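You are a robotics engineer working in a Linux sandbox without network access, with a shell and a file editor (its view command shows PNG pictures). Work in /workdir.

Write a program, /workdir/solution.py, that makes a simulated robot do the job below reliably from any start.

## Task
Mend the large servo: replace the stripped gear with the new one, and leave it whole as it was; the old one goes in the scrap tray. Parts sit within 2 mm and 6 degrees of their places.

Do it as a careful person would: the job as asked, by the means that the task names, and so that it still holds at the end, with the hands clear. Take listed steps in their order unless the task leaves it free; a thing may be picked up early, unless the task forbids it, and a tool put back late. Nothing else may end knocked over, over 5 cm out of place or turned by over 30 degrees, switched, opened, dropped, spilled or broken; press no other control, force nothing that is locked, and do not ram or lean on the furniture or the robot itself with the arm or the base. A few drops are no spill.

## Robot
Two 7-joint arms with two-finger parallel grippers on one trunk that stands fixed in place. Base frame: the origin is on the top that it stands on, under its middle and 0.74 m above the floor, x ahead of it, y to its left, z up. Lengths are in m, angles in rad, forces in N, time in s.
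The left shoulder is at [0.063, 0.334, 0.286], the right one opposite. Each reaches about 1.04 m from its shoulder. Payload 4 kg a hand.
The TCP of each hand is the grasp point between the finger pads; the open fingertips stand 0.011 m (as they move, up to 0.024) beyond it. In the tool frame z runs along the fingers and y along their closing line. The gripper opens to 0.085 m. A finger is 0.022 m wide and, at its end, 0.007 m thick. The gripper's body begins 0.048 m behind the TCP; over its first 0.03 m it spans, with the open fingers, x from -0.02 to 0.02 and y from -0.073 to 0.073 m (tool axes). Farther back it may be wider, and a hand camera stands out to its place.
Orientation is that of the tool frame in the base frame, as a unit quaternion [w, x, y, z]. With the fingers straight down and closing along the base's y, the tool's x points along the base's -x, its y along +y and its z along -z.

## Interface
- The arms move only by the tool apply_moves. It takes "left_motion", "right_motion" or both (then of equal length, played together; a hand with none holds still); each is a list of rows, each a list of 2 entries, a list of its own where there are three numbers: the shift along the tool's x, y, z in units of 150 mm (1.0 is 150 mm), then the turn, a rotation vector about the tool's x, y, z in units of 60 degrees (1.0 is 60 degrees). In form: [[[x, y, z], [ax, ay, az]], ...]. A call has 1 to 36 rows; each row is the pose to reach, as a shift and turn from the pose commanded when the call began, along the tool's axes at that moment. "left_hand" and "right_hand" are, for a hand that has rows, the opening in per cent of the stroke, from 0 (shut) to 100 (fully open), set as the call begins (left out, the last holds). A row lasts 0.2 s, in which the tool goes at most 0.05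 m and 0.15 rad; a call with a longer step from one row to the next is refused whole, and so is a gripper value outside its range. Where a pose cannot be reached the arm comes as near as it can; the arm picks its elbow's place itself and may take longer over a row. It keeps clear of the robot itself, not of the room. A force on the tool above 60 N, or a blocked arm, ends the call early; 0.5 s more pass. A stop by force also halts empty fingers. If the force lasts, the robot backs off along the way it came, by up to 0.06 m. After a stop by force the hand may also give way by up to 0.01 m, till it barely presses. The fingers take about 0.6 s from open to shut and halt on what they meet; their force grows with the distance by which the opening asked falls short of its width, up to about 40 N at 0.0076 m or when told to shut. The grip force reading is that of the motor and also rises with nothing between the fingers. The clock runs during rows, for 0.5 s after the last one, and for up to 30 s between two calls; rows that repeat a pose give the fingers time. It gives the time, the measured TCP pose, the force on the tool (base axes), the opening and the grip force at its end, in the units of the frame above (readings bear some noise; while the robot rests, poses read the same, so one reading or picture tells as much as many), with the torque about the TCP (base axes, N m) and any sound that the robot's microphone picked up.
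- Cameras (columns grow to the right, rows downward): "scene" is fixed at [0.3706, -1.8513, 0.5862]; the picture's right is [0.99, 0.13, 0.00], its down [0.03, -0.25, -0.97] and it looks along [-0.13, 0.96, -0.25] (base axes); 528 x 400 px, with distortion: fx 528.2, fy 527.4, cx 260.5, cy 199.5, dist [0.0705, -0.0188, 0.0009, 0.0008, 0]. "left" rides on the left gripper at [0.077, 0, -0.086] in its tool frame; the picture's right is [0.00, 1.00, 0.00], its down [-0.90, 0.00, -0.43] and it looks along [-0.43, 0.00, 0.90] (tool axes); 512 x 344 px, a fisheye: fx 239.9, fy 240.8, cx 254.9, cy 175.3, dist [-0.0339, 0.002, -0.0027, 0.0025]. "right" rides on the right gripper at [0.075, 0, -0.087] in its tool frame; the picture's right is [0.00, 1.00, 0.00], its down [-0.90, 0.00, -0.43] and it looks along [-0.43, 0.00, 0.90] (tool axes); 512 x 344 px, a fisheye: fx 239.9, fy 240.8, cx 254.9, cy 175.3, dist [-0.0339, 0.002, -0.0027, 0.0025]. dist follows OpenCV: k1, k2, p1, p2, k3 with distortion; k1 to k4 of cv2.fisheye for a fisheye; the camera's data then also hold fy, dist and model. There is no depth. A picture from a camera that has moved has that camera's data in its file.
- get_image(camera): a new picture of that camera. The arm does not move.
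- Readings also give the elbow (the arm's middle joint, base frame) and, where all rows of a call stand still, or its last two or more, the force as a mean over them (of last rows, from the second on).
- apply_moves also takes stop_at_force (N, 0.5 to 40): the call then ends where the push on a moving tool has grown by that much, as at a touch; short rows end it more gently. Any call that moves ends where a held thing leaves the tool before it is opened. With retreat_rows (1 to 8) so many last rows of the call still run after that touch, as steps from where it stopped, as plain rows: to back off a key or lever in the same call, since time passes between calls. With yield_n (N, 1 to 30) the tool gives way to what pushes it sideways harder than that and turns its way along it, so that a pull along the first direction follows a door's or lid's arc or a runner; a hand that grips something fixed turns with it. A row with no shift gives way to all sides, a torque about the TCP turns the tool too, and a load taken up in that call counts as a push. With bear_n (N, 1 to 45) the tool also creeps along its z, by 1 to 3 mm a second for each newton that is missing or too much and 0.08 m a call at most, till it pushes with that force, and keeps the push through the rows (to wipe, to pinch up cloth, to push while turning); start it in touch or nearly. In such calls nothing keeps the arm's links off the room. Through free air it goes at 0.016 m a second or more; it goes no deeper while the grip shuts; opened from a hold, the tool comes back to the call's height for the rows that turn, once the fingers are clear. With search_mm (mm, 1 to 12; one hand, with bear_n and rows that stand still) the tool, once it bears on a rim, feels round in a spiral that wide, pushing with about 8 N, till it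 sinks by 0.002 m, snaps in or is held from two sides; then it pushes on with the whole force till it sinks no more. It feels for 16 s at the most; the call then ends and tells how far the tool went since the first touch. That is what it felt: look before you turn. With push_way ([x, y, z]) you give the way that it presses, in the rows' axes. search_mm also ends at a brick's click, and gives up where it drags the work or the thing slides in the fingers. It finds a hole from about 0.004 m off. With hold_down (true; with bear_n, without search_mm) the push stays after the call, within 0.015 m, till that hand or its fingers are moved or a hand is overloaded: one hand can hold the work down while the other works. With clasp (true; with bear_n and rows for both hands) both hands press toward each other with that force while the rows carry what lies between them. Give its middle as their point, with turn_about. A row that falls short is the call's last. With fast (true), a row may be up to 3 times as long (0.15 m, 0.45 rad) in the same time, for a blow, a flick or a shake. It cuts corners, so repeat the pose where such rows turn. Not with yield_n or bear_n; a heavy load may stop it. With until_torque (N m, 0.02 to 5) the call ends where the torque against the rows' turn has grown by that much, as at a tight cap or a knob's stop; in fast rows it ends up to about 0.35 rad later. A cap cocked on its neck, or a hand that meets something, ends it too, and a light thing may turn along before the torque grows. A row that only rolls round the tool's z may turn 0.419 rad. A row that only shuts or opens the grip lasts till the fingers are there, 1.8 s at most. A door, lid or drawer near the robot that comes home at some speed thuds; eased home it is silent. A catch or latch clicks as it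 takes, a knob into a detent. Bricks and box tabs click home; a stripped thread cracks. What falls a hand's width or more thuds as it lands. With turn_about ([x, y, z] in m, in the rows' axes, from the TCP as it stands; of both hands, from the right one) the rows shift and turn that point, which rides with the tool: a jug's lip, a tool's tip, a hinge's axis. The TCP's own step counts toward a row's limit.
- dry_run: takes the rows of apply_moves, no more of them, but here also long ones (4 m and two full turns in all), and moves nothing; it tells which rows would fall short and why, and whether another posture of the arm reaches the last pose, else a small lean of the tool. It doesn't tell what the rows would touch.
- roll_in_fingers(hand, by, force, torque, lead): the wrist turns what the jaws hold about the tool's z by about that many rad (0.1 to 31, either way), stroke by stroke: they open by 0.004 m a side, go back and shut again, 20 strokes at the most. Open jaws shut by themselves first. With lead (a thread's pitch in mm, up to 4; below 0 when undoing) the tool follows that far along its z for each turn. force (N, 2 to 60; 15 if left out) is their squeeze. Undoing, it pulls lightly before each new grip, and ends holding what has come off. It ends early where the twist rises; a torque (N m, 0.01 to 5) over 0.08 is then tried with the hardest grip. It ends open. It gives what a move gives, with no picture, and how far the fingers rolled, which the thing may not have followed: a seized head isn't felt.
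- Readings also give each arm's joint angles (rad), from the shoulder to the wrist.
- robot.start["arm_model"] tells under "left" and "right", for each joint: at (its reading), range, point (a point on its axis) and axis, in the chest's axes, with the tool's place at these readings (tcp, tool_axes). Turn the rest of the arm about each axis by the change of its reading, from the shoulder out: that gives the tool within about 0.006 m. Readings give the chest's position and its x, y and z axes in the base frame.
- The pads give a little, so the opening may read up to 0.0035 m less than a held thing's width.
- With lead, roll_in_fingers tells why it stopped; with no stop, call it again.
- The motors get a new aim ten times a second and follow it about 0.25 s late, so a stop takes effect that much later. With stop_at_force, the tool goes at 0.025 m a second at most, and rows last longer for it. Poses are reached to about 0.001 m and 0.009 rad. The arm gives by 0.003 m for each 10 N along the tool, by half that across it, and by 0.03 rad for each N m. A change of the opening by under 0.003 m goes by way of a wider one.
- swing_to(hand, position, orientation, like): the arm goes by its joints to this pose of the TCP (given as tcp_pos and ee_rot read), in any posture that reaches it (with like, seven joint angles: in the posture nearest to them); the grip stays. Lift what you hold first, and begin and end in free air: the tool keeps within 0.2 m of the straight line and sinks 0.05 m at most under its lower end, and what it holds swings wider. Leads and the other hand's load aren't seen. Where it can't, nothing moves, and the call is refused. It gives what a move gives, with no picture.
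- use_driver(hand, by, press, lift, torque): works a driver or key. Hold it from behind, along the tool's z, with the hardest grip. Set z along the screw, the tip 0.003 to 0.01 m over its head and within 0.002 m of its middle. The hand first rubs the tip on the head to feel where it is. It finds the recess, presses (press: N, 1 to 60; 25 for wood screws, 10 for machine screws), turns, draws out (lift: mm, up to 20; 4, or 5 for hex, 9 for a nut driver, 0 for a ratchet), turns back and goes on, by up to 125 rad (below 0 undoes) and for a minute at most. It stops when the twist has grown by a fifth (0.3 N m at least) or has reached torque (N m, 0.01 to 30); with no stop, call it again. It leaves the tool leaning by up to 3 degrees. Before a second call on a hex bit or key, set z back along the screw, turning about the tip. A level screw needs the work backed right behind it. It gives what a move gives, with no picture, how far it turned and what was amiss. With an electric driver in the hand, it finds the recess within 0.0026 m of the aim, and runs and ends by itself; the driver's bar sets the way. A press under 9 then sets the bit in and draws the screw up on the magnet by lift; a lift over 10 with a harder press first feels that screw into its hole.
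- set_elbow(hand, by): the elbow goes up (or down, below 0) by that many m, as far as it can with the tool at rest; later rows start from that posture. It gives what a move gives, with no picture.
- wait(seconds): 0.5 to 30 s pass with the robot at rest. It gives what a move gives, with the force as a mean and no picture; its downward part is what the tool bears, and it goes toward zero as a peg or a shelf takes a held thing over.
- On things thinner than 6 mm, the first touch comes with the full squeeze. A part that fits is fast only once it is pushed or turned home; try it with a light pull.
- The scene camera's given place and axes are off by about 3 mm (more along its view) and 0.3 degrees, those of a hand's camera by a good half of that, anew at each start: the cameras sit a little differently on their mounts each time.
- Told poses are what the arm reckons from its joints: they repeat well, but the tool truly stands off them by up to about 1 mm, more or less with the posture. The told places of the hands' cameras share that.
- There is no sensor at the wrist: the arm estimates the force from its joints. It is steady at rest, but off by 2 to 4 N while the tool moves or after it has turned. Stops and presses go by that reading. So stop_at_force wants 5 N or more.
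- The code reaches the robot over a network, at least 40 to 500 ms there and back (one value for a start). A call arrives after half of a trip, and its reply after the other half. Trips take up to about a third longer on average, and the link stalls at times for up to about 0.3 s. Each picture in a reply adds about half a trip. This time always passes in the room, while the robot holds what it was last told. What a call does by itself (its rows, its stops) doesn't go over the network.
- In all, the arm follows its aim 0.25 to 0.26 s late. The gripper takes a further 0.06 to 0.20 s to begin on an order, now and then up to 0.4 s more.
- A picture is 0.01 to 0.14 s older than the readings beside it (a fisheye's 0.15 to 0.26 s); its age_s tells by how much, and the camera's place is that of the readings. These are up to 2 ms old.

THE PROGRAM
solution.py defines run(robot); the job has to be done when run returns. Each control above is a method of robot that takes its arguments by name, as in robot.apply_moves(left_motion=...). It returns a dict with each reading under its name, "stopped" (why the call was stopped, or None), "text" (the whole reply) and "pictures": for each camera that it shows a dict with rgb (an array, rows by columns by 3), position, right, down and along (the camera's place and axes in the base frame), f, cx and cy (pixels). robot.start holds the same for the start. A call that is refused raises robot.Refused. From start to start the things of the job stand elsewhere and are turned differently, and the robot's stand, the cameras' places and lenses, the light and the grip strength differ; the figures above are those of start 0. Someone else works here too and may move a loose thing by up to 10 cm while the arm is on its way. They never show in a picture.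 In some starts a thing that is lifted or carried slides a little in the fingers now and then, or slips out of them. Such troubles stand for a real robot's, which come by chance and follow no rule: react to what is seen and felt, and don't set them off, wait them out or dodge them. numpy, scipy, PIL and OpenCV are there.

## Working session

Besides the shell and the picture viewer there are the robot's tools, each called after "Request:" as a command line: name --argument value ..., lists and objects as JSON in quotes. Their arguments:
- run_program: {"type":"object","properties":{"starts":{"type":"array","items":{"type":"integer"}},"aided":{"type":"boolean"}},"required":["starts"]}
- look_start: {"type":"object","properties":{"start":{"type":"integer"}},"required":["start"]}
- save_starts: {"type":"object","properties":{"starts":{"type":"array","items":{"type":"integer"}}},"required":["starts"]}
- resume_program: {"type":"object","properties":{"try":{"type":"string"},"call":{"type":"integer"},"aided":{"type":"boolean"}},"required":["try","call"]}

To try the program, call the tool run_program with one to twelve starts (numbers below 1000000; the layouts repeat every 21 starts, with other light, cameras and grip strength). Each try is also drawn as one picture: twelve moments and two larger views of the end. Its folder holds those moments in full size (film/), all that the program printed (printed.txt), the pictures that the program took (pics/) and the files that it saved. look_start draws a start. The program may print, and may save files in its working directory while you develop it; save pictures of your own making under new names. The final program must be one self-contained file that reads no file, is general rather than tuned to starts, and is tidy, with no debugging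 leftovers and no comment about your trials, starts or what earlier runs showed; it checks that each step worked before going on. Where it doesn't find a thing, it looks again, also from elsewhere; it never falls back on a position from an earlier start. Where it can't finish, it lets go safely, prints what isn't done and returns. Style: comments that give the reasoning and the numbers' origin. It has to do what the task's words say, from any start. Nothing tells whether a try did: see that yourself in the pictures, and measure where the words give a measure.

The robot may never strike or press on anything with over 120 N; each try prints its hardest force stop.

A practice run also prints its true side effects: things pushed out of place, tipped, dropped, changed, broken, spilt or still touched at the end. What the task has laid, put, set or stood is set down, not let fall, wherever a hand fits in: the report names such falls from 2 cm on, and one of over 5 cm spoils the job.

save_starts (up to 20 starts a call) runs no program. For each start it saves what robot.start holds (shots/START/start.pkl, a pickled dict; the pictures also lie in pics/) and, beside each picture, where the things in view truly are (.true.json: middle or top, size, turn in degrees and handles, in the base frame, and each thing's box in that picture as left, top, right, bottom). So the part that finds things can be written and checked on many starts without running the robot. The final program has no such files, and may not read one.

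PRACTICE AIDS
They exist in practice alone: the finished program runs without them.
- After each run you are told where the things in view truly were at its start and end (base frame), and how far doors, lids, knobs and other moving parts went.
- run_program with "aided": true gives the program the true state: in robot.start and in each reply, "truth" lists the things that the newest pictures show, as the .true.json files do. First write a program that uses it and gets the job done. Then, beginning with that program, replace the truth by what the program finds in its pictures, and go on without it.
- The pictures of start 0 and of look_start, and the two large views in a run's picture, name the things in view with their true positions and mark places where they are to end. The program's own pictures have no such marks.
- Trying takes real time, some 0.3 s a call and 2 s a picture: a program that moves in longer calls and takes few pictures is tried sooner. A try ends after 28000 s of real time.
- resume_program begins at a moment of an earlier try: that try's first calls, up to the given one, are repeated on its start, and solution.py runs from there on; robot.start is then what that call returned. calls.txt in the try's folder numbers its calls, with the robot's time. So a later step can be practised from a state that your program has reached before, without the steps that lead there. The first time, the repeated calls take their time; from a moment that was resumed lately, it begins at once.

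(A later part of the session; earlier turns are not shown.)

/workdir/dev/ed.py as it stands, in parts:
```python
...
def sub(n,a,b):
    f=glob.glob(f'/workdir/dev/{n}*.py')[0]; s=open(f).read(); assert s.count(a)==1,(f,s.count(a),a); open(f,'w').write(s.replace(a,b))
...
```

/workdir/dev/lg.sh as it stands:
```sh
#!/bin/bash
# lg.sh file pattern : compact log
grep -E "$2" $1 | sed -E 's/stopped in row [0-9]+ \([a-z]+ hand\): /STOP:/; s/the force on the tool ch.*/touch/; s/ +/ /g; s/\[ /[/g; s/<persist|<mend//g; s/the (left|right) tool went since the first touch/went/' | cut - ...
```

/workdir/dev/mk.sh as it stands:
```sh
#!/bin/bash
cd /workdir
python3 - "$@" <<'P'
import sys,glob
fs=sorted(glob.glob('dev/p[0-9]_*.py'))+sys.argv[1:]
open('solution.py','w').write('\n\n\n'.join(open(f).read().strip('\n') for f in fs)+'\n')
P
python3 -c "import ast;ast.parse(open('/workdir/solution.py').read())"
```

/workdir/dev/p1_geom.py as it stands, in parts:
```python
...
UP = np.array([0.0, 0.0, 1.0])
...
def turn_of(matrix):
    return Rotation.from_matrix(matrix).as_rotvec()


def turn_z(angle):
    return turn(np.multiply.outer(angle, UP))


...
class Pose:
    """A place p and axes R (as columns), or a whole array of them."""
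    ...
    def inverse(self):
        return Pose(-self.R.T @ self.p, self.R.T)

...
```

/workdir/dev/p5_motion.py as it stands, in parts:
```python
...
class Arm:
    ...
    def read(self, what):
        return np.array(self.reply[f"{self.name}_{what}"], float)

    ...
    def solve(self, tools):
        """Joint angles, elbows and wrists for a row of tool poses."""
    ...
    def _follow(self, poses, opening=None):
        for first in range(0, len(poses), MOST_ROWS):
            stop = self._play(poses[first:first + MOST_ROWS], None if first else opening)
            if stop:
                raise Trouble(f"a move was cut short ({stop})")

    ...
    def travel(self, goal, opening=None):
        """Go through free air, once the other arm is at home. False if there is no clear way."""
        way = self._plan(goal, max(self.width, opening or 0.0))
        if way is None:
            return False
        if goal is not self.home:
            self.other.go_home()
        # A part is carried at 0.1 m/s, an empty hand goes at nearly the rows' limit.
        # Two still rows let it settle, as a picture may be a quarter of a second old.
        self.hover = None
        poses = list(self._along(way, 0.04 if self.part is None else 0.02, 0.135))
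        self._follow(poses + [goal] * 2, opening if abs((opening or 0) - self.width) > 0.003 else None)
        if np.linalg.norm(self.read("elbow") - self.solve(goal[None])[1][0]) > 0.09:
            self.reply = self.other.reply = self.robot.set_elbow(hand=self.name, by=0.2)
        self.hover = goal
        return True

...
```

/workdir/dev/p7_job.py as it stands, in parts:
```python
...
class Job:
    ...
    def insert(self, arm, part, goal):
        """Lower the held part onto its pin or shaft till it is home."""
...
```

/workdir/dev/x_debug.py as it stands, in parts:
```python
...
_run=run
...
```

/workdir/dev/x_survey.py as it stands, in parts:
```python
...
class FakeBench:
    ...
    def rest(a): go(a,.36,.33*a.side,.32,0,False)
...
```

```bash
cd /workdir && dev/lg.sh runs/015_start126/log.txt "TROUBLE|STEP|feel<pick|found" 260 | head -60; cat dev/ed.py dev/vv.py
```

```text
[0 0s] STEP find_servo cpu 1
[14 37s] STEP measure_servo cpu 2
[20 53s] STEP find_loose_things cpu 3
[32 77s] found new gear [74.5 -227.4 4.2] yaw 0.1 tilt 22.0 TRUE [0.071, -0.227, 0.012] z [-0.001, 0.025] yaw 65.0 tilt 22
[32 77s] STEP lay_ready drive wheel cpu 5
[36 82s] l feel<pick<take 6 [123.3 -213.8 106.7] yaw 15.2 tilt 179.7 err [-0.2 -0.1 -0.3] F [-0.2 -0.8 0.7] w 48.4 elb 70
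[44 100s] STEP lay_ready gear cover cpu 5
[48 108s] l feel<pick<take 6 [123.1 -215. 82.6] yaw -90.3 tilt 160.1 err [-0.4 -0.4 0.3] F [1.8 0.8 -0.2] w 56.0 elb 24
[57 129s] STEP lay_ready output gear cpu 6
[62 140s] l feel<pick<take 6 [122.9 -213.9 94.5] yaw 14.8 tilt 179.7 err [-0.6 -0.2 0. ] F [0.7 0. -1.2] w 28.0 elb 24
[65 148s] TROUBLE the output gear slipped out of the fingers | ['STOP:the held thing left the tool; the commanded pose is now the measured one']
[75 164s] found output gear [195.8 -255.6 3.2] yaw 84.5 tilt 42.4 TRUE [0.191, -0.245, 0.016] z [-0.007, 0.039] yaw 85.0 tilt 44
[79 173s] l feel<pick<take 6 [188.2 -232.3 40.5] yaw -73.7 tilt 176.9 err [0.1 0.3 -0.2] F [-1. 0.8 -0.3] w 28.0 elb 69
[86 191s] STEP scrap stripped gear cpu 8
[91 198s] l feel<pick<take 6 [124. -231.3 85.4] yaw 74.9 tilt 170.1 err [0.2 -0.1 -0.1] F [0.8 -1.3 0.4] w 28.0 elb 53
[99 214s] STEP mount new gear cpu 9
[103 221s] l feel<pick<take 6 [65. -223.4 37.4] yaw 31.7 tilt 160.9 err [-0.2 0.1 0. ] F [-0.4 -0.3 0.9] w 30.4 elb 8
[114 244s] l feel<pick<mount 6 [260.6 -278.3 33.5] yaw 40.3 tilt 170.1 err [-0.6 0.5 -0. ] F [0.2 -0.8 0.6] w 30.4 elb 22
[123 260s] STEP mount output gear cpu 11
[129 275s] l feel<pick<mount 7 [158.6 -139.7 42.3] yaw 135.8 tilt 179.7 err [-0.6 0.4 -0.2] F [0.4 0.7 -2. ] w 30.4 elb 44
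[139 298s] STEP mount gear cover cpu 11
[144 309s] l feel<pick<mount 6 [132.9 -72.3 33.9] yaw -150.2 tilt 160.0 err [-0.5 0.1 0.6] F [-0.4 -0.4 -0.2] w 56.0 elb 72
[154 332s] STEP mount drive wheel cpu 12
[159 342s] l feel<pick<mount 7 [217.5 -218.7 32.5] yaw 14.6 tilt 179.4 err [-1.9 1. 3.5] F [0.4 1.5 -1.4] w 48.0 elb 50
[160 343s] TROUBLE the fingers met something on their way to the drive wheel | []
[169 360s] found drive wheel [219.7 -219.8 0. ] yaw 89.8 tilt 0.0 TRUE [0.219, -0.221, 0.008] z [0.0, 0.015] yaw 90.0 tilt 0
[173 365s] l feel<pick<mount 6 [219.1 -218.1 33.8] yaw 59.7 tilt 170.0 err [-1.3 0.5 3.3] F [-0.7 0.3 -0.6] w 48.0 elb 66
[174 366s] TROUBLE the fingers met something on their way to the drive wheel | []
[184 384s] found drive wheel [219.9 -219.9 0. ] yaw 89.6 tilt 0.0 TRUE [0.219, -0.221, 0.008] z [0.0, 0.015] yaw 90.0 tilt 0
[189 398s] l feel<pick<mount 7 [218.2 -218.5 32.2] yaw 14.6 tilt 179.4 err [-1.5 1. 3.2] F [1. -1.9 -1. ] w 48.0 elb 62
[190 399s] TROUBLE the fingers met something on their way to the drive wheel | []
[199 417s] found drive wheel [219.5 -219.8 0. ] yaw 89.4 tilt 0.0 TRUE [0.219, -0.221, 0.008] z [0.0, 0.015] yaw 90.0 tilt 0
[203 425s] l feel<pick<mount 6 [217.4 -217.8 33.6] yaw -45.6 tilt 169.3 err [-1.4 0.6 3.1] F [0.9 0.9 0.4] w 48.4 elb 21
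[204 427s] TROUBLE the fingers met something on their way to the drive wheel | []
[215 448s] found drive wheel [219.8 -219.8 0. ] yaw 89.5 tilt 0.0 TRUE [0.219, -0.221, 0.008] z [0.0, 0.015] yaw 90.0 tilt 0
[220 460s] l feel<pick<mount 6 [220.9 -219.2 34.5] yaw -165.7 tilt 160.4 err [-2. 0.6 3.2] F [-0.3 0.3 -1.4] w 48.0 elb 54
[221 462s] TROUBLE the fingers met something on their way to the drive wheel | []
[231 477s] found drive wheel [219.7 -220. 0. ] yaw 89.5 tilt 0.0 TRUE [0.219, -0.221, 0.008] z [0.0, 0.015] yaw 90.0 tilt 0
[235 483s] l feel<pick<mount 6 [219.6 -219.1 33.9] yaw -0.5 tilt 170.5 err [-1.7 0.6 3.4] F [-0.2 1. 0.3] w 48.0 elb 33
[236 484s] TROUBLE the fingers met something on their way to the drive wheel | []
[247 507s] found drive wheel [219.8 -220. 0. ] yaw 89.5 tilt 0.0 TRUE [0.219, -0.221, 0.008] z [0.0, 0.015] yaw 90.0 tilt 0
[251 515s] l feel<pick<mount 6 [218.1 -216.1 34.6] yaw -90.8 tilt 160.0 err [-1.9 0.6 3.3] F [1.2 0.3 0.4] w 48.4 elb 54
[252 516s] TROUBLE the fingers met something on their way to the drive wheel | []
[263 535s] found drive wheel [222.2 -219.8 0.1] yaw 89.6 tilt 12.6 TRUE [0.219, -0.221, 0.008] z [0.0, 0.015] yaw 90.0 tilt 0
[267 544s] l feel<pick<take 6 [215.5 -217.9 33.5] yaw -136.5 tilt 170.6 err [-1.5 0.9 3.4] F [0. -0.3 0.4] w 48.0 elb 25
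[268 545s] TROUBLE the fingers met something on their way to the drive wheel | []
[277 562s] found drive wheel [219.6 -219.9 0. ] yaw 90.0 tilt 0.0 TRUE [0.219, -0.221, 0.008] z [0.0, 0.015] yaw 90.0 tilt 0
[282 575s] l feel<pick<mount 6 [217.2 -219.2 33.9] yaw 134.9 tilt 169.5 err [-1.2 0.2 3.4] F [0.1 -1. -0.5] w 48.0 elb 26
[283 576s] TROUBLE the fingers met something on their way to the drive wheel | []
[293 592s] found drive wheel [222.5 -220.1 -0.4] yaw 89.8 tilt 14.1 TRUE [0.219, -0.221, 0.008] z [0.0, 0.015] yaw 90.0 tilt 0
[298 604s] l feel<pick<take 7 [214.4 -218.8 33. ] yaw 179.8 tilt 174.8 err [-1.6 0.8 3.4] F [1.5 0.6 -0.3] w 48.0 elb 52
[299 605s] TROUBLE the fingers met something on their way to the drive wheel | []
[299 605s] TROUBLE the fingers met something on their way to the drive wheel | []
[299 605s] STEP clear_away cpu 24
import glob
def sub(n,a,b):
    f=glob.glob(f'/workdir/dev/{n}*.py')[0]; s=open(f).read(); assert s.count(a)==1,(f,s.count(a),a); open(f,'w').write(s.replace(a,b))
def between(n,a,z,b):
    f=glob.glob(f'/workdir/dev/{n}*.py')[0]; s=open(f).read(); i=s.index(a); j=s.index(z,i) if z else len(s); open(f,'w').write(s[:i]+b+s[j:])
# vv.py run views name [half] [sc]: crops round a true thing (or whole views with name '-')
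import sys; A=sys.argv[1:]
exec(open('/workdir/dev/off.py').read())
V=load(glob.glob(f'/workdir/runs/{A[0]}*/views.pkl')[-1] if not A[0].startswith('/') else A[0]+'/views.pkl'); idx=eval(f'np.r_[{A[1]}]'); ims=[]
for i in idx:
    v=mkview(V[i])
    if A[2]=='-': im=cv2.resize(v.picture['rgb'],None,fx=float(A[3]),fy=float(A[3]),interpolation=cv2.INTER_AREA)
    else:
        c=next((t['centre'] for P in V[i::-1]+V[i:] for t in P['truth'] or [] if t['name']==A[2]),None) if A[2][0].isalpha() else eval(A[2])
        im=crop(v,c,half=int(A[3]),sc=float(A[4]))
    im=im.copy(); cv2.putText(im,str(i),(3,14),0,.5,(255,255,0),1); ims.append(im)
cols=max(1,1300//ims[0].shape[1]); ims+=[0*ims[0]]*(-len(ims)%cols)
save('/tmp/v.png',ims,cols)
```

```bash
cd /workdir && awk '/^\[(14[4-9]|15[0-9]) /' runs/015_start126/log.txt | cut -c1-260; echo; grep -n -B6 -A3 "TROUBLE the arm fell" runs/015_start137/log.txt | cut -c1-330
```

```text
[144 309s]     l feel<pick<mount 6 [132.9 -72.3  33.9] yaw -150.2 tilt 160.0 err [-0.5  0.1  0.6] F [-0.4 -0.4 -0.2] w 56.0 elb 72
[145 310s]     l set_fingers<pick<mount 3 [132.8 -72.3  33.8] yaw -149.7 tilt 160.1 err [-0.6  0.1  0.5] F [-0.2 -0.5 -0.4] w 36.0 elb 73
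[146 313s]     l slide<back_off<pick 10 [147.8 -63.9  80.8] yaw -150.2 tilt 159.9 err [0.  0.4 0.5] F [-0.1 -1.5 -1.1] w 36.0 elb 60
[147 316s]     l travel<mount<persist 14 [ 123.2 -215.2  133.1] yaw -90.0 tilt 160.4 err [-0.4 -0.1  0.3] F [-1.  -1.4 -2.1] w 36.0 elb 23
[148 316s]   look 30 left holding [ 122.9 -229.6   99.2] yaw 89.7 tilt 0.4 TRUE [0.123, -0.231, 0.112] z [0.099, 0.126] yaw 90.0 tilt 1
[148 316s]   insert gear cover [ 123.6 -215.1   82.8] yaw -89.9 tilt 160.1
[149 319s]     l feel<insert<mount 6 [ 124.1 -215.2  103.8] yaw -90.0 tilt 160.4 err [ 0.5 -0.1  0. ] F [-0.3  1.   0.3] w 36.0 elb 18
[150 320s]     l slide<insert<mount 1 [ 122.7 -215.4  104.1] yaw -90.0 tilt 160.4 err [-0.3 -0.4  0.3] F [-0.3  0.9  0. ] w 36.0 elb 18
[151 322s]     l feel<insert<mount 14 [ 123.  -215.1   91.3] yaw -90.0 tilt 160.5 err [-0.  -0.1 -0. ] F [0.3 0.  1.1] w 36.0 elb 16 stopped in row 9 (left hand): the force on the tool changed by as much
[152 329s]     l search<insert<mount 5 [ 122.8 -213.8   82.7] yaw -89.9 tilt 159.6 err [0. 0. 0.] F [ 5.7 -7.  -5.4] w 36.0 elb 14 the left tool went since the first touch: [-0.0005, 0.0021, -0.0084] heard: snap stopped in row 5 (left hand): it sank and bears 
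[153 331s]     l set_fingers<let_go<mount 3 [ 123.  -214.    82.7] yaw -89.8 tilt 159.6 err [ 0.2 -0.2  0. ] F [ 1.1 -0.4 -0.1] w 56.0 elb 13
[154 332s]     l slide<back_off<let_go 5 [ 121.4 -213.9  135.9] yaw -90.5 tilt 160.1 err [-2.2  1.2  3.1] F [ 1.6 -1.   0.3] w 56.0 elb 24
[154 332s] STEP mount drive wheel cpu 12
[155 336s]     l travel<pick<mount 17 [ 218.4 -219.9   82.3] yaw 14.6 tilt 179.4 err [-1.9  0.3  3.3] F [ 0.2 -1.9 -0.3] w 48.0 elb 121
[156 338s]    set_elbow [1.471, 0.845, 0.337, 1.346, -0.288, 0.995, -1.339] [0.2186, -0.2194, 0.0824] []
[157 338s]   look 31 left
[157 338s]   confirm drive wheel True [ 219.4 -219.7    0. ] yaw 89.9 tilt 0.0 match 0.95 sight 1.00 TRUE [0.219, -0.221, 0.008] z [0.0, 0.015] yaw 90.0 tilt 0
[158 340s]     l slide<pick<mount 2 [ 217.5 -219.1   61.8] yaw 14.6 tilt 179.4 err [-1.9  0.6  2.8] F [-1.1 -1.5  0.3] w 48.0 elb 51
[159 342s]     l feel<pick<mount 7 [ 217.5 -218.7   32.5] yaw 14.6 tilt 179.4 err [-1.9  1.   3.5] F [ 0.4  1.5 -1.4] w 48.0 elb 50

139-[118 250s]   best_fit output gear [69.2 -3.8  1. ] yaw -179.2 tilt 8.2 match 0.87 TRUE [0.067, -0.004, 0.017] z [0.0, 0.034] yaw -77.0 tilt 0
140-[118 250s] found output gear [67.7 -4.2  0. ] yaw -89.8 tilt 0.0 TRUE [0.067, -0.004, 0.017] z [0.0, 0.034] yaw -77.0 tilt 0
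141-[119 259s]     r travel<pick<take 35 [105.7 -14.   82.4] yaw -14.8 tilt 139.8 err [-0.4  0.4  0.2] F [-1.4 -1.   3.3] w 27.6 elb 27
142-[120 259s]   look 29 right
143-[120 259s]   confirm output gear True [67.7 -4.2  0. ] yaw -89.8 tilt 0.0 match 0.00 sight 0.00 TRUE [0.067, -0.004, 0.017] z [0.0, 0.034] yaw -77.0 tilt 0
144-[121 261s]     r slide<pick<take 2 [ 93.6 -10.6  66.5] yaw -14.8 tilt 139.8 err [-0.   0.5 -0.4] F [-2.2 -1.2  4.5] w 27.6 elb 30
145:[122 263s] TROUBLE the arm fell short of a pose | []
146-[123 264s]     r slide<back_off<persist 4 [106.7 -15.   82.1] yaw -15.2 tilt 140.2 err [ 0.6 -0.6 -0.1] F [-1.   0.5 -2.2] w 27.6 elb 23
147-[124 266s]     r travel<pick<take 3 [106.8  -9.4  82.4] yaw -7.5 tilt 140.1 err [-0.3 -0.1  0.2] F [ 0.7 -1.5 -0.3] w 27.6 elb 23
148-[125 266s]   look 30 right
```

```bash
cd /workdir && ls runs/015_start126; sed -n 148,156p runs/015_start126/calls.txt | cut -c1-300; grep -h -o "stopped in row[^']*" runs/00[3-9]*/printed.txt | sed -E 's/[0-9.]+/N/g' | sort | uniq -c | sort -rn | head; grep -h -E "^the (left|right) tool" runs/00[3-9]*/printed.txt | sed -E 's/-?[0-9.]+/N/g' | sort | uniq -c | head
```

```text
calls.txt
film
film.png
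log.txt
pics
printed.txt
solution.py
views.pkl
148 316.6 s get_image
149 318.6 s apply_moves
150 319.5 s apply_moves
151 321.8 s apply_moves
152 328.7 s apply_moves
153 330.7 s apply_moves
154 332.3 s apply_moves
155 336.5 s apply_moves
156 338.1 s set_elbow
     33 stopped in row N (right hand): the force on the tool changed by as much as was asked; the commanded pose now lies on the row
     11 stopped in row N (right hand): it sank and bears again, or is held from two sides; the commanded pose is now the measured one
      4 stopped in row N (right hand): the force on the tool changed by as much as was asked (hand on the other arm); the commanded pose now lies on the row
      3 stopped in row N (left hand): the arm was blocked (hand on the other arm); the commanded pose is now the measured one [
      3 stopped in row N (left hand): the arm was blocked (hand on the other arm); the commanded pose is now the measured one
      2 stopped in row N (right hand): the force on the tool passed its limit at N N (the readings are from after the stop) (hand on the other arm); the commanded pose is now the measured one [
      2 stopped in row N (right hand): the force on the tool passed its limit at N N (the readings are from after the stop) (hand on the other arm); the commanded pose is now the measured one
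      1 stopped in row N (right hand): the force on the tool passed its limit at N N (the readings are from after the stop); the commanded pose is now the measured one)
      1 stopped in row N (left hand): the force on the tool passed its limit at N N (the readings are from after the stop); the commanded pose is now the measured one)
```

```bash
cd /workdir && grep -h "TROUBLE" /tmp/fake/*/log.txt | sed -E 's/^\[[^]]*\] //; s/\|.*//; s/[0-9.]+ mm/N mm/' | sort | uniq -c | sort -rn; cat dev/fake.py
```

```text
     10 TROUBLE neither hand can get at the new gear 
      5 TROUBLE the drive wheel slipped out of the fingers 
      5 TROUBLE the drive wheel is no longer where it was 
      4 TROUBLE the new gear slipped out of the fingers 
      3 TROUBLE the output gear slipped out of the fingers 
      3 TROUBLE the gear cover slipped out of the fingers 
      1 TROUBLE the stripped gear slipped out of the fingers 
      1 TROUBLE the stripped gear is nowhere to be seen 
      1 TROUBLE the scrap tray is no longer where it was 
"""Offline stand-in robot: python3 dev/fake.py [slip|move] layouts..."""
import sys,os,json,glob,pickle,time
os.environ['OMP_NUM_THREADS']='1'; os.environ['OPENBLAS_NUM_THREADS']='1'
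exec(open('/workdir/dev/off.py').read()); cv2.setNumThreads(1)
exec(compile(open('/workdir/dev/x_debug.py').read(),'/workdir/dev/x_debug.py','exec'))
from cam import project,rays
def layout(n):
    T={}
    def add(L):
        for t in L:
            if t['name']=='scrap' and 'top' in t: t=dict(t,name='scrap tray',centre=t['top'],foot_top_z=[0,.024],size=[.1,.08,.024])
            if 'centre' in t: T.setdefault((t['name'],round(t['centre'][0],2),round(t['centre'][1],2)),t)
    for f in glob.glob(f'/workdir/shots/{n}/pics/*.true.json'): add(json.load(open(f))['things'])
    for f in glob.glob(f'/workdir/runs/008_start{105+n}/views.pkl'):
        for P in load(f): add(P['truth'])
    return list(T.values())
COL={'drive wheel':(200,170,30),'gear cover':(140,40,30),'output gear':(150,120,30),'stripped gear':(95,93,88),'new gear':(190,190,185),'servo':(45,70,110),'scrap tray':(140,140,140)}
class Fake:
    class Refused(Exception): pass
    def __init__(s,n,mode):
        s.rng=np.random.default_rng(n); n%=21; s.mode=mode
        s.start=load(f'/workdir/shots/{n}/start.pkl'); s.st=dict(s.start); s.t=0; L=layout(n); T={t['name']:t for t in L}
        s.A={k:Arm(s,k,None) for k in('left','right')}; s.w={k:STROKE for k in s.A}; s.hold={k:None for k in s.A}; s.err={k:s.rng.normal(0,.002,3) for k in s.A}
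        s.parts=make_parts(); s.servo=make_servo(); s.tray=make_tray(); c=T['gear cover']
        s.servo.pose=Pose(c['centre'][:2]+[0],turn_z(np.radians(c['yaw']))); s.tray.pose=tpose(T['scrap tray'],0)
        for p in s.parts[:4]: p.pose=s.servo.pose*p.seat
        g=T['new gear']; d=np.array(g['centre'])-(T['gear holder']['centre'] if n==12 else s.servo.pose.p); az=np.arctan2(d[1],d[0]) if n==12 else np.pi
        R=turn_z(az)@turn_y(np.radians(g['tilt'])); s.parts[4].pose=Pose(g['centre']-R[:,2]*.008,R)
        s.other=[]
        for t in L:
            a,b,h=t['size']; P=tpose(t,0)
            if t['name'] in('leaflet','position card'): s.other.append((P.apply(np.vstack([box(a,b,0,0),box(a,0,h,h)+[0,b*.25,0]])),(170,170,170)))
            elif t['name'] not in COL: s.other.append((P.apply(box(a,b,0,.012 if 'holder' in t['name'] else h)),(150,100,60)))
        if 'leaflet' not in T: s.other.append((s.servo.pose.apply(np.vstack([box(.42,.19,0,0),box(.42,0,.265,.265)+[0,.05,0]])+[-.05,.29,0]),(170,170,170)))
        for a,b,r in TRUNK[1:]: s.other.append((np.vstack([np.array(e)+cylinder(2*r,-r,r) for e in (a,np.array(a)+(np.array(b)-a)*(.25 if b[2]>.5 else 1))]),(40,40,50)))
        s.other+=[(cylinder(.1,0,.05),(110,110,110))]+[(cylinder(.092,z,z+.04)+a.foot[0],(130,130,130)) for a in s.A.values() for z in np.arange(0,.28,.04)]
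        s.ray={}; s.carries=0; s.when=s.rng.integers(0,9); s.moved=False
    def get_image(s,camera):
        P=dict(s.start['pictures'][camera]); T0=Arm(s,camera,None).pose; T=s.A[camera].pose; D=T*T0.inverse()
        if camera not in s.ray: s.ray[camera]=rays(P,np.dstack(np.meshgrid(np.arange(512),np.arange(344)))).astype(np.float32)
        P['position']=D.apply(P['position'])
        for k in('right','down','along'): P[k]=D.R@P[k]
        Q=dict(P,position=P['position']+T.R@s.err[camera]); d=s.ray[camera]@D.R.T
        X=s.servo.pose.inverse().apply(Q['position']+d*(-Q['position'][2]/np.minimum(d[...,2:],-1e-3)))
        im=np.where(((X[...,0]<.7)&(X[...,0]>-1.6)&(X[...,1]>-.243)&(X[...,1]<.47))[...,None],np.uint8([93,118,96]),np.uint8([90,70,50]))
        items=list(s.other)+[(t.pose.apply(p),COL[t.name] if t is not s.servo or i<3 else (30,30,30)) for t in(*s.parts,s.servo,s.tray) for i,p in enumerate(t.pieces[:5])]
        items=[(a,c,a[:,2].max()-(.03 if c==COL['scrap tray'] else 0)) for a,c in items]
        for t in s.parts:
            for x,z,dd,way in t._holes:
                if way*t.pose.axis@(Q['position']-t.pose.p)>0: items.append((t.pose.apply(cylinder(dd,z,z,x)),tuple(int(.3*c) for c in COL[t.name]),t.pose.apply(t.corners)[:,2].max()+1e-5))
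        for pts,c,_ in sorted(items,key=lambda e:e[2]):
            if (unit(pts-Q['position'])@Q['along']).max()>.45: cv2.fillConvexPoly(im,cv2.convexHull(np.round(project(Q,pts)*16).astype(np.int32)),c,shift=4)
        P['rgb']=im
        return dict(pictures={camera:P},truth=[dict(name=t.name,centre=t.pose.p.round(3).tolist(),foot_top_z='',yaw=round(np.degrees(t.pose.yaw)),tilt=round(np.degrees(t.pose.tilt))) for t in(*s.parts,s.tray)])
    def set_elbow(s,**k): return s.st
    def floor(s,p):
        q=s.tray.pose.inverse().apply(p.place); return .004 if abs(q[0])<.045 and abs(q[1])<.035 else 0
    def gap(s,p):
        seat=s.servo.pose*p.seat; off=np.linalg.norm((p.pose.p-seat.p)[:2])
        return p.pose.p[2]-seat.p[2]-(p.engages if off>.0012 and p.pose.p[2]>seat.p[2]+p.engages-.0021 else 0) if off<.01 else lowest(p,p.pose)-s.floor(p)
    def settle(s,p):
        seat=s.servo.pose*p.seat
        if np.linalg.norm(p.pose.p-seat.p)<.004: p.pose=Pose(seat.p,p.pose.R); return
        from scipy.spatial import ConvexHull
        E=ConvexHull(p.corners).equations; com=p.middle+[0,0,.001]; dist=-(E[:,:3]@com+E[:,3]); ok=[((com+e[:3]*d)@E[:,:3].T+E[:,3]).max()<1e-6 for e,d in zip(E,dist)]
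        N=(E[ok,:3]@p.pose.R.T); n=N[np.argmin(N[:,2])]; p.pose=resting(p,np.r_[p.place[:2],s.floor(p)],turn(-tip_over(-n))@p.pose.R)
    def apply_moves(s,**k):
        n='left' if 'left_motion' in k else 'right'; A=s.A[n]; P0=A.pose; stop=None; text=''; H=s.hold[n]
        if n+'_hand' in k:
            w=k[n+'_hand']/100*STROKE
            if H and w>s.w[n]: 
                if s.gap(H[0])>.019: print('!! FALL',H[0].name)
                s.settle(H[0]); H=s.hold[n]=None
            if not H and w<s.w[n]:
                for p in s.parts:
                    pts=np.vstack([c[:len(c)//2]*f+c[len(c)//2:]*(1-f) if len(c)>8 else np.array(list(itertools.product(*np.linspace(c.min(0),c.max(0),7).T))) for c in p.pieces for f in np.linspace(0,1,5)]); q=(P0.inverse()*p.pose).apply(pts)
                    q=q[(abs(q[:,0])<.011)&(q[:,2]<finger_reach(p.grip))&(q[:,2]>-.014)&(abs(q[:,1])<s.w[n]/2)]
                    if len(q) and np.ptp(q[:,1])>w: w=np.ptp(q[:,1]); H=s.hold[n]=[p,(P0.inverse()*p.pose).shifted([0,-(q[:,1].max()+q[:,1].min())/2,0]),s.carries==s.when and s.mode=='slip']
                s.carries+=bool(H)
            if not H or w>0: s.w[n]=w
        last=P0
        for r in k[n+'_motion']:
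            T=P0*Pose(np.array(r[0])*.15,turn(np.array(r[1])*np.pi/3)); s.t+=.2
            if np.linalg.norm(T.p-last.p)>.0501 or np.linalg.norm(turn_of(T.R@last.R.T))>.1501: raise s.Refused('step')
            last=A.pose=T
            sp=hand_spheres(s.w[n]); c=s.servo.pose.inverse().apply(T.apply(sp[:,:3]))
            if (c[:,0]+sp[:,3]).max()>.7 or (c[:,1]+sp[:,3]).max()>.475: print('!! WALL',n,T.p)
            if s.mode=='move' and not s.moved and s.carries>=s.when:
                for t in(*s.parts[:3],s.parts[4],s.tray):
                    if t.pose.p[2]<.02 and not(H and H[0] is t) and .08<np.linalg.norm(T.p-t.place)<.12 and np.linalg.norm(P0.p-t.place)>.12 and not s.moved and not s.floor(s.parts[3]):
                        for _ in range(200):
                            q=t.pose.p+np.r_[s.rng.uniform(-.07,.07,2),0]; obs=np.vstack([o[0] for o in s.other]+[o[0].mean(0) for o in s.other]+[o.pose.apply(o.corners) for o in(*s.parts,s.servo,s.tray) if o is not t])
                            if np.linalg.norm((obs-q)[:,:2],axis=1).min()>t.radius+.03: t.pose=resting(t,q*[1,1,0],turn_z(t.pose.yaw+s.rng.normal(0,.3))); s.moved=True; log('!! MOVED',t.name,q); break
            if H:
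                p=H[0]; p.pose=T*H[1]
                if H[2] and np.linalg.norm((p.place-s.servo.pose.p)[:2])>.1 and s.gap(p)>.02:
                    p.pose=Pose(p.pose.p,Rotation.random(random_state=s.rng).as_matrix()); s.settle(p); log('!! SLIP',p.name,p.pose.p*1000,np.degrees(p.pose.tilt)); print('slip',p.name,round(np.degrees(p.pose.tilt)),end=' '); H=s.hold[n]=None; s.w[n]=0; stop='left the tool'; break
                if 'search_mm' in k:
                    d=(s.servo.pose*p.seat).p-p.pose.p; stop='sank'
                    if np.linalg.norm(d[:2])<.004: A.pose=T.shifted(d); text='heard: snap'
                elif 'stop_at_force' in k and s.gap(p)<0: A.pose=T.raised(-s.gap(p)); stop="on the row's line"; text='heard: snap' if abs((A.pose*H[1]).p[2]-p.seat.p[2])<1e-4 else ''
                p.pose=A.pose*H[1]
                if stop: break
            elif 'stop_at_force' in k and s.w[n]<.002:
                tip=T.apply([0,0,.024]); top=max([0]+[c[:,2].max() for p in s.parts for c in map(p.pose.apply,p.pieces) if cv2.pointPolygonTest(cv2.convexHull(c[:,:2].astype(np.float32)),tuple(tip[:2].tolist()),False)>0])
                if tip[2]<top: A.pose=T.raised(top-tip[2]); stop="on the row's line"; break
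        s.t+=.7; q,e,_=A.solve(A.pose[None]); s.st=dict(s.st); old=s.st[n+'_joint angles'][6]
        s.st.update({n+'_tcp_pos':A.pose.p,n+'_ee_rot':np.roll(Rotation.from_matrix(A.pose.R).as_quat(),1),n+'_grip_width':s.w[n],n+'_joint angles':q[0],n+'_elbow':e[0],'stopped':stop,'text':text,'time':s.t})
        return s.st
def one(a):
    n,mode=a; os.makedirs(f'/tmp/fake/{n}',exist_ok=True); os.chdir(f'/tmp/fake/{n}')
    import io,contextlib; out=io.StringIO(); t=time.process_time()
    with contextlib.redirect_stdout(out):
        r=Fake(n,mode); run(r)
    ok=all(np.linalg.norm(p.pose.p-(r.servo.pose*p.seat).p)<.002 and p.pose.tilt<.1 for p in r.parts if p is not r.parts[3]) and r.floor(r.parts[3])>0 and abs(wrap(r.parts[1].pose.yaw-r.servo.pose.yaw))<.1
    return f"{n}({n%21}) {'OK' if ok else 'FAIL'} {r.t:.0f}s cpu {time.process_time()-t:.0f} pics {len(load('views.pkl'))} carries {r.carries} "+out.getvalue().replace('Trying again: ','').replace('\n',' ').replace('The servo is mended, and the stripped gear lies in the scrap tray.','Done')[:170]+('' if ok else ' || '+(out.getvalue()+'Not done').split('Not done')[1][:100].strip())
if __name__=='__main__':
    a=sys.argv[1:]; mode=a.pop(0) if not a[0].isdigit() else None
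    from multiprocessing import Pool
    for r in Pool(2,maxtasksperchild=1).imap(one,[(int(n),mode) for n in a]): print(r,flush=True)
```

```bash
cd /workdir && python3 - <<'E'
import sys; sys.path.insert(0,'dev')
from ed import *
sub('p5','''        if np.linalg.norm(self.read("elbow") - self.solve(goal[None])[1][0]) > 0.09:
''','''        # An earlier stop may have left the commanded pose some mm from where the tool came to rest.
        # In free air, where poses are reached to 1 mm and 0.009 rad, that shows and is put right.
        miss = goal.inverse() * self.measured
        if np.linalg.norm(miss.p) > 0.0013 or np.linalg.norm(turn_of(miss.R)) > 0.015:
            self.pose = self.measured
            self._follow([goal] * 2)
        if np.linalg.norm(self.read("elbow") - self.solve(goal[None])[1][0]) > 0.09:
''')
E
cat > dev/x_yaw.py <<'E'
def _test(robot):
    f=Job.seats
    Job.seats=lambda s,p: f(s,p)*Pose(0*UP,turn_z(np.radians(45))) if p is s.wheel else f(s,p)
    _run(robot)
E
dev/mk.sh dev/x_debug.py dev/x_yaw.py
```

```text
(no output)
```

Request:
run_program --starts '[131,133,134,135]' --aided true

```text
start 131: the program ran to its end; ended at 187 s after 80 calls; force stops 0; side effects: none; picture: runs/016_start131/film.png
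truly, at the start (base frame, m): new gear middle [0.217, 0.014, 0.008], turned 166.0 degrees; gear cover middle [0.127, 0.03, 0.062], turned -90.0 degrees; drive wheel middle [0.127, 0.014, 0.086], turned -90.0 degrees; scrap top [0.099, -0.204, 0.004], turned -54.0 degrees; leaflet middle [0.429, 0.069, 0.133], turned -95.0 degrees; position card middle [0.416, -0.435, 0.124], turned -90.0 degrees; trackball ball middle [0.26, -0.085, 0.025], turned -173.0 degrees; small dish middle [0.26, -0.085, 0.011], turned -76.0 degrees
truly, at the end (base frame, m): new gear middle [0.217, 0.014, 0.008], turned 166.0 degrees; output gear middle [0.24, 0.14, 0.017], turned -91.0 degrees; gear cover middle [0.16, 0.18, 0.013], turned -90.0 degrees; drive wheel middle [0.219, 0.08, 0.008], turned -103.0 degrees; stripped gear middle [0.1, -0.205, 0.012], turned -47.0 degrees; scrap top [0.099, -0.204, 0.004], turned -54.0 degrees; scrap tray middle [0.099, -0.204, 0.012], turned -54.0 degrees; trackball ball middle [0.26, -0.085, 0.025], turned -173.0 degrees; small dish middle [0.26, -0.085, 0.011], turned -76.0 degrees; position card middle [0.416, -0.435, 0.124], turned -90.0 degrees; gear holder middle [0.004, 0.187, 0.011], turned -88.0 degrees; leaflet middle [0.429, 0.069, 0.133], turned -95.0 degrees
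Trying again: the left arm finds no way out.
Trying again: the left arm finds no way out.
Trying again: the left arm finds no way out.
Trying again: the left arm finds no way out.
Trying again: the left arm finds no way out.
Trying again: the left arm finds no way out.
Trying again: the left arm finds no way out.
Trying again: the left arm finds no way out.
Trying again: the left arm finds no way out.
Trying again: the left arm finds no way out.
Trying again: the left arm finds no way out.
Trying again: the left arm finds no way out.
Trying again: the left arm finds no way out.
Trying again: the left arm finds no way out.
Trying again: the left arm finds no way out.
Trying again: the left arm finds no way out.
Trying again: the left arm finds no way out.
Trying again: the left arm finds no way out.
Trying again: the left arm finds no way out.
Trying again: the left arm finds no way out.
Not done: fitting the new gear (the left arm finds no way out).
Not done: fitting the output gear.
Not done: fitting the gear cover.
Not done: fitting the drive wheel.
Not done: taking the hands away (the left arm finds no way out).

start 133: the program ran to its end; ended at 351 s after 146 calls; force stops 0; side effects: none; picture: runs/016_start133/film.png
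truly, at the start (base frame, m): new gear middle [0.064, 0.237, 0.008], turned 51.0 degrees; gear cover middle [0.177, 0.03, 0.062], turned -90.0 degrees; drive wheel middle [0.177, 0.014, 0.086], turned -90.0 degrees; scrap top [0.133, -0.146, 0.004], turned -58.0 degrees; leaflet middle [0.366, 0.134, 0.133], turned -91.0 degrees; trackball ball middle [0.295, -0.176, 0.025], turned 154.0 degrees; small dish middle [0.295, -0.176, 0.011], turned -109.0 degrees; gear holder middle [0.2, 0.225, 0.011], turned -100.0 degrees; scrap tray middle [0.133, -0.146, 0.012], turned -58.0 degrees; small dish middle [0.227, 0.42, 0.011], turned -90.0 degrees
truly, at the end (base frame, m): new gear middle [0.177, 0.033, 0.06], turned 21.0 degrees; gear cover middle [0.177, 0.03, 0.062], turned -91.0 degrees; drive wheel middle [0.177, 0.014, 0.086], turned -45.0 degrees; stripped gear middle [0.133, -0.145, 0.012], turned -121.0 degrees; scrap top [0.133, -0.146, 0.004], turned -58.0 degrees; position card middle [0.466, -0.435, 0.124], turned -90.0 degrees; puzzle piece middle [0.077, 0.615, 0.009], turned -93.0 degrees; puzzle piece middle [0.217, 0.615, 0.009], turned -88.0 degrees; trackball ball middle [0.295, -0.176, 0.025], turned 154.0 degrees; puzzle piece middle [0.217, 0.518, 0.009], turned 179.0 degrees; puzzle piece middle [0.077, 0.518, 0.009], turned -1.0 degrees; small dish middle [0.295, -0.176, 0.011], turned -109.0 degrees; puzzle piece middle [0.077, 0.421, 0.009], turned -177.0 degrees; small dish middle [0.227, 0.42, 0.011], turned -90.0 degrees; scrap tray middle [0.133, -0.146, 0.012], turned -58.0 degrees
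Trying again: the drive wheel is no longer where it was.
The servo is mended, and the stripped gear lies in the scrap tray.

start 134: the program ran to its end; ended at 273 s after 137 calls; force stops 0; side effects: none; picture: runs/016_start134/film.png
truly, at the start (base frame, m): new gear middle [0.204, 0.071, 0.008], turned -47.0 degrees; gear cover middle [0.127, 0.03, 0.062], turned -90.0 degrees; drive wheel middle [0.127, 0.014, 0.086], turned -90.0 degrees; scrap top [0.11, -0.124, 0.004], turned -65.0 degrees; leaflet middle [0.446, 0.055, 0.133], turned -92.0 degrees; trackball ball middle [0.28, -0.053, 0.025], turned 150.0 degrees; position card middle [0.416, -0.435, 0.124], turned -90.0 degrees; small dish middle [0.28, -0.053, 0.011], turned -113.0 degrees; gear holder middle [0.13, 0.189, 0.011], turned -104.0 degrees; small dish middle [0.177, 0.42, 0.011], turned -90.0 degrees; scrap tray middle [0.11, -0.124, 0.012], turned -65.0 degrees
truly, at the end (base frame, m): new gear middle [0.127, 0.033, 0.06], turned -47.0 degrees; gear cover middle [0.127, 0.03, 0.063], turned -90.0 degrees; drive wheel middle [0.127, 0.015, 0.086], turned -42.0 degrees; scrap top [0.11, -0.124, 0.004], turned -65.0 degrees; position card middle [0.416, -0.435, 0.124], turned -90.0 degrees; puzzle piece middle [0.167, 0.615, 0.009], turned -88.0 degrees; puzzle piece middle [0.027, 0.615, 0.009], turned -93.0 degrees; puzzle piece middle [0.167, 0.518, 0.009], turned 179.0 degrees; puzzle piece middle [0.027, 0.518, 0.009], turned -1.0 degrees; small dish middle [0.177, 0.42, 0.011], turned -90.0 degrees; puzzle piece middle [0.027, 0.421, 0.009], turned -177.0 degrees
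The servo is mended, and the stripped gear lies in the scrap tray.

start 135: the program ran to its end; ended at 291 s after 135 calls; force stops 0; side effects: none; picture: runs/016_start135/film.png
truly, at the start (base frame, m): new gear middle [0.224, 0.107, 0.008], turned -107.0 degrees; gear cover middle [0.177, 0.03, 0.062], turned -90.0 degrees; drive wheel middle [0.177, 0.014, 0.086], turned -90.0 degrees; scrap top [0.15, -0.123, 0.004], turned -76.0 degrees; leaflet middle [0.477, 0.06, 0.133], turned -81.0 degrees; trackball ball middle [0.281, -0.236, 0.025], turned -160.0 degrees; small dish middle [0.281, -0.236, 0.011], turned -63.0 degrees; position card middle [0.466, -0.435, 0.124], turned -90.0 degrees; small dish middle [0.227, 0.42, 0.011], turned -90.0 degrees
truly, at the end (base frame, m): new gear middle [0.177, 0.033, 0.06], turned -106.0 degrees; gear cover middle [0.177, 0.03, 0.062], turned -90.0 degrees; drive wheel middle [0.177, 0.014, 0.086], turned -42.0 degrees; stripped gear middle [0.158, -0.101, 0.012], turned -91.0 degrees; scrap top [0.152, -0.123, 0.004], turned -78.0 degrees; position card middle [0.466, -0.435, 0.124], turned -90.0 degrees; trackball ball middle [0.281, -0.236, 0.025], turned -160.0 degrees; puzzle piece middle [0.077, 0.615, 0.009], turned -93.0 degrees; puzzle piece middle [0.217, 0.615, 0.009], turned -88.0 degrees; small dish middle [0.281, -0.236, 0.011], turned -63.0 degrees; puzzle piece middle [0.217, 0.518, 0.009], turned 179.0 degrees; puzzle piece middle [0.077, 0.518, 0.009], turned -1.0 degrees; puzzle piece middle [0.077, 0.421, 0.009], turned -177.0 degrees; small dish middle [0.227, 0.42, 0.011], turned -90.0 degrees; scrap tray middle [0.152, -0.123, 0.012], turned -78.0 degrees
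The servo is mended, and the stripped gear lies in the scrap tray.
```

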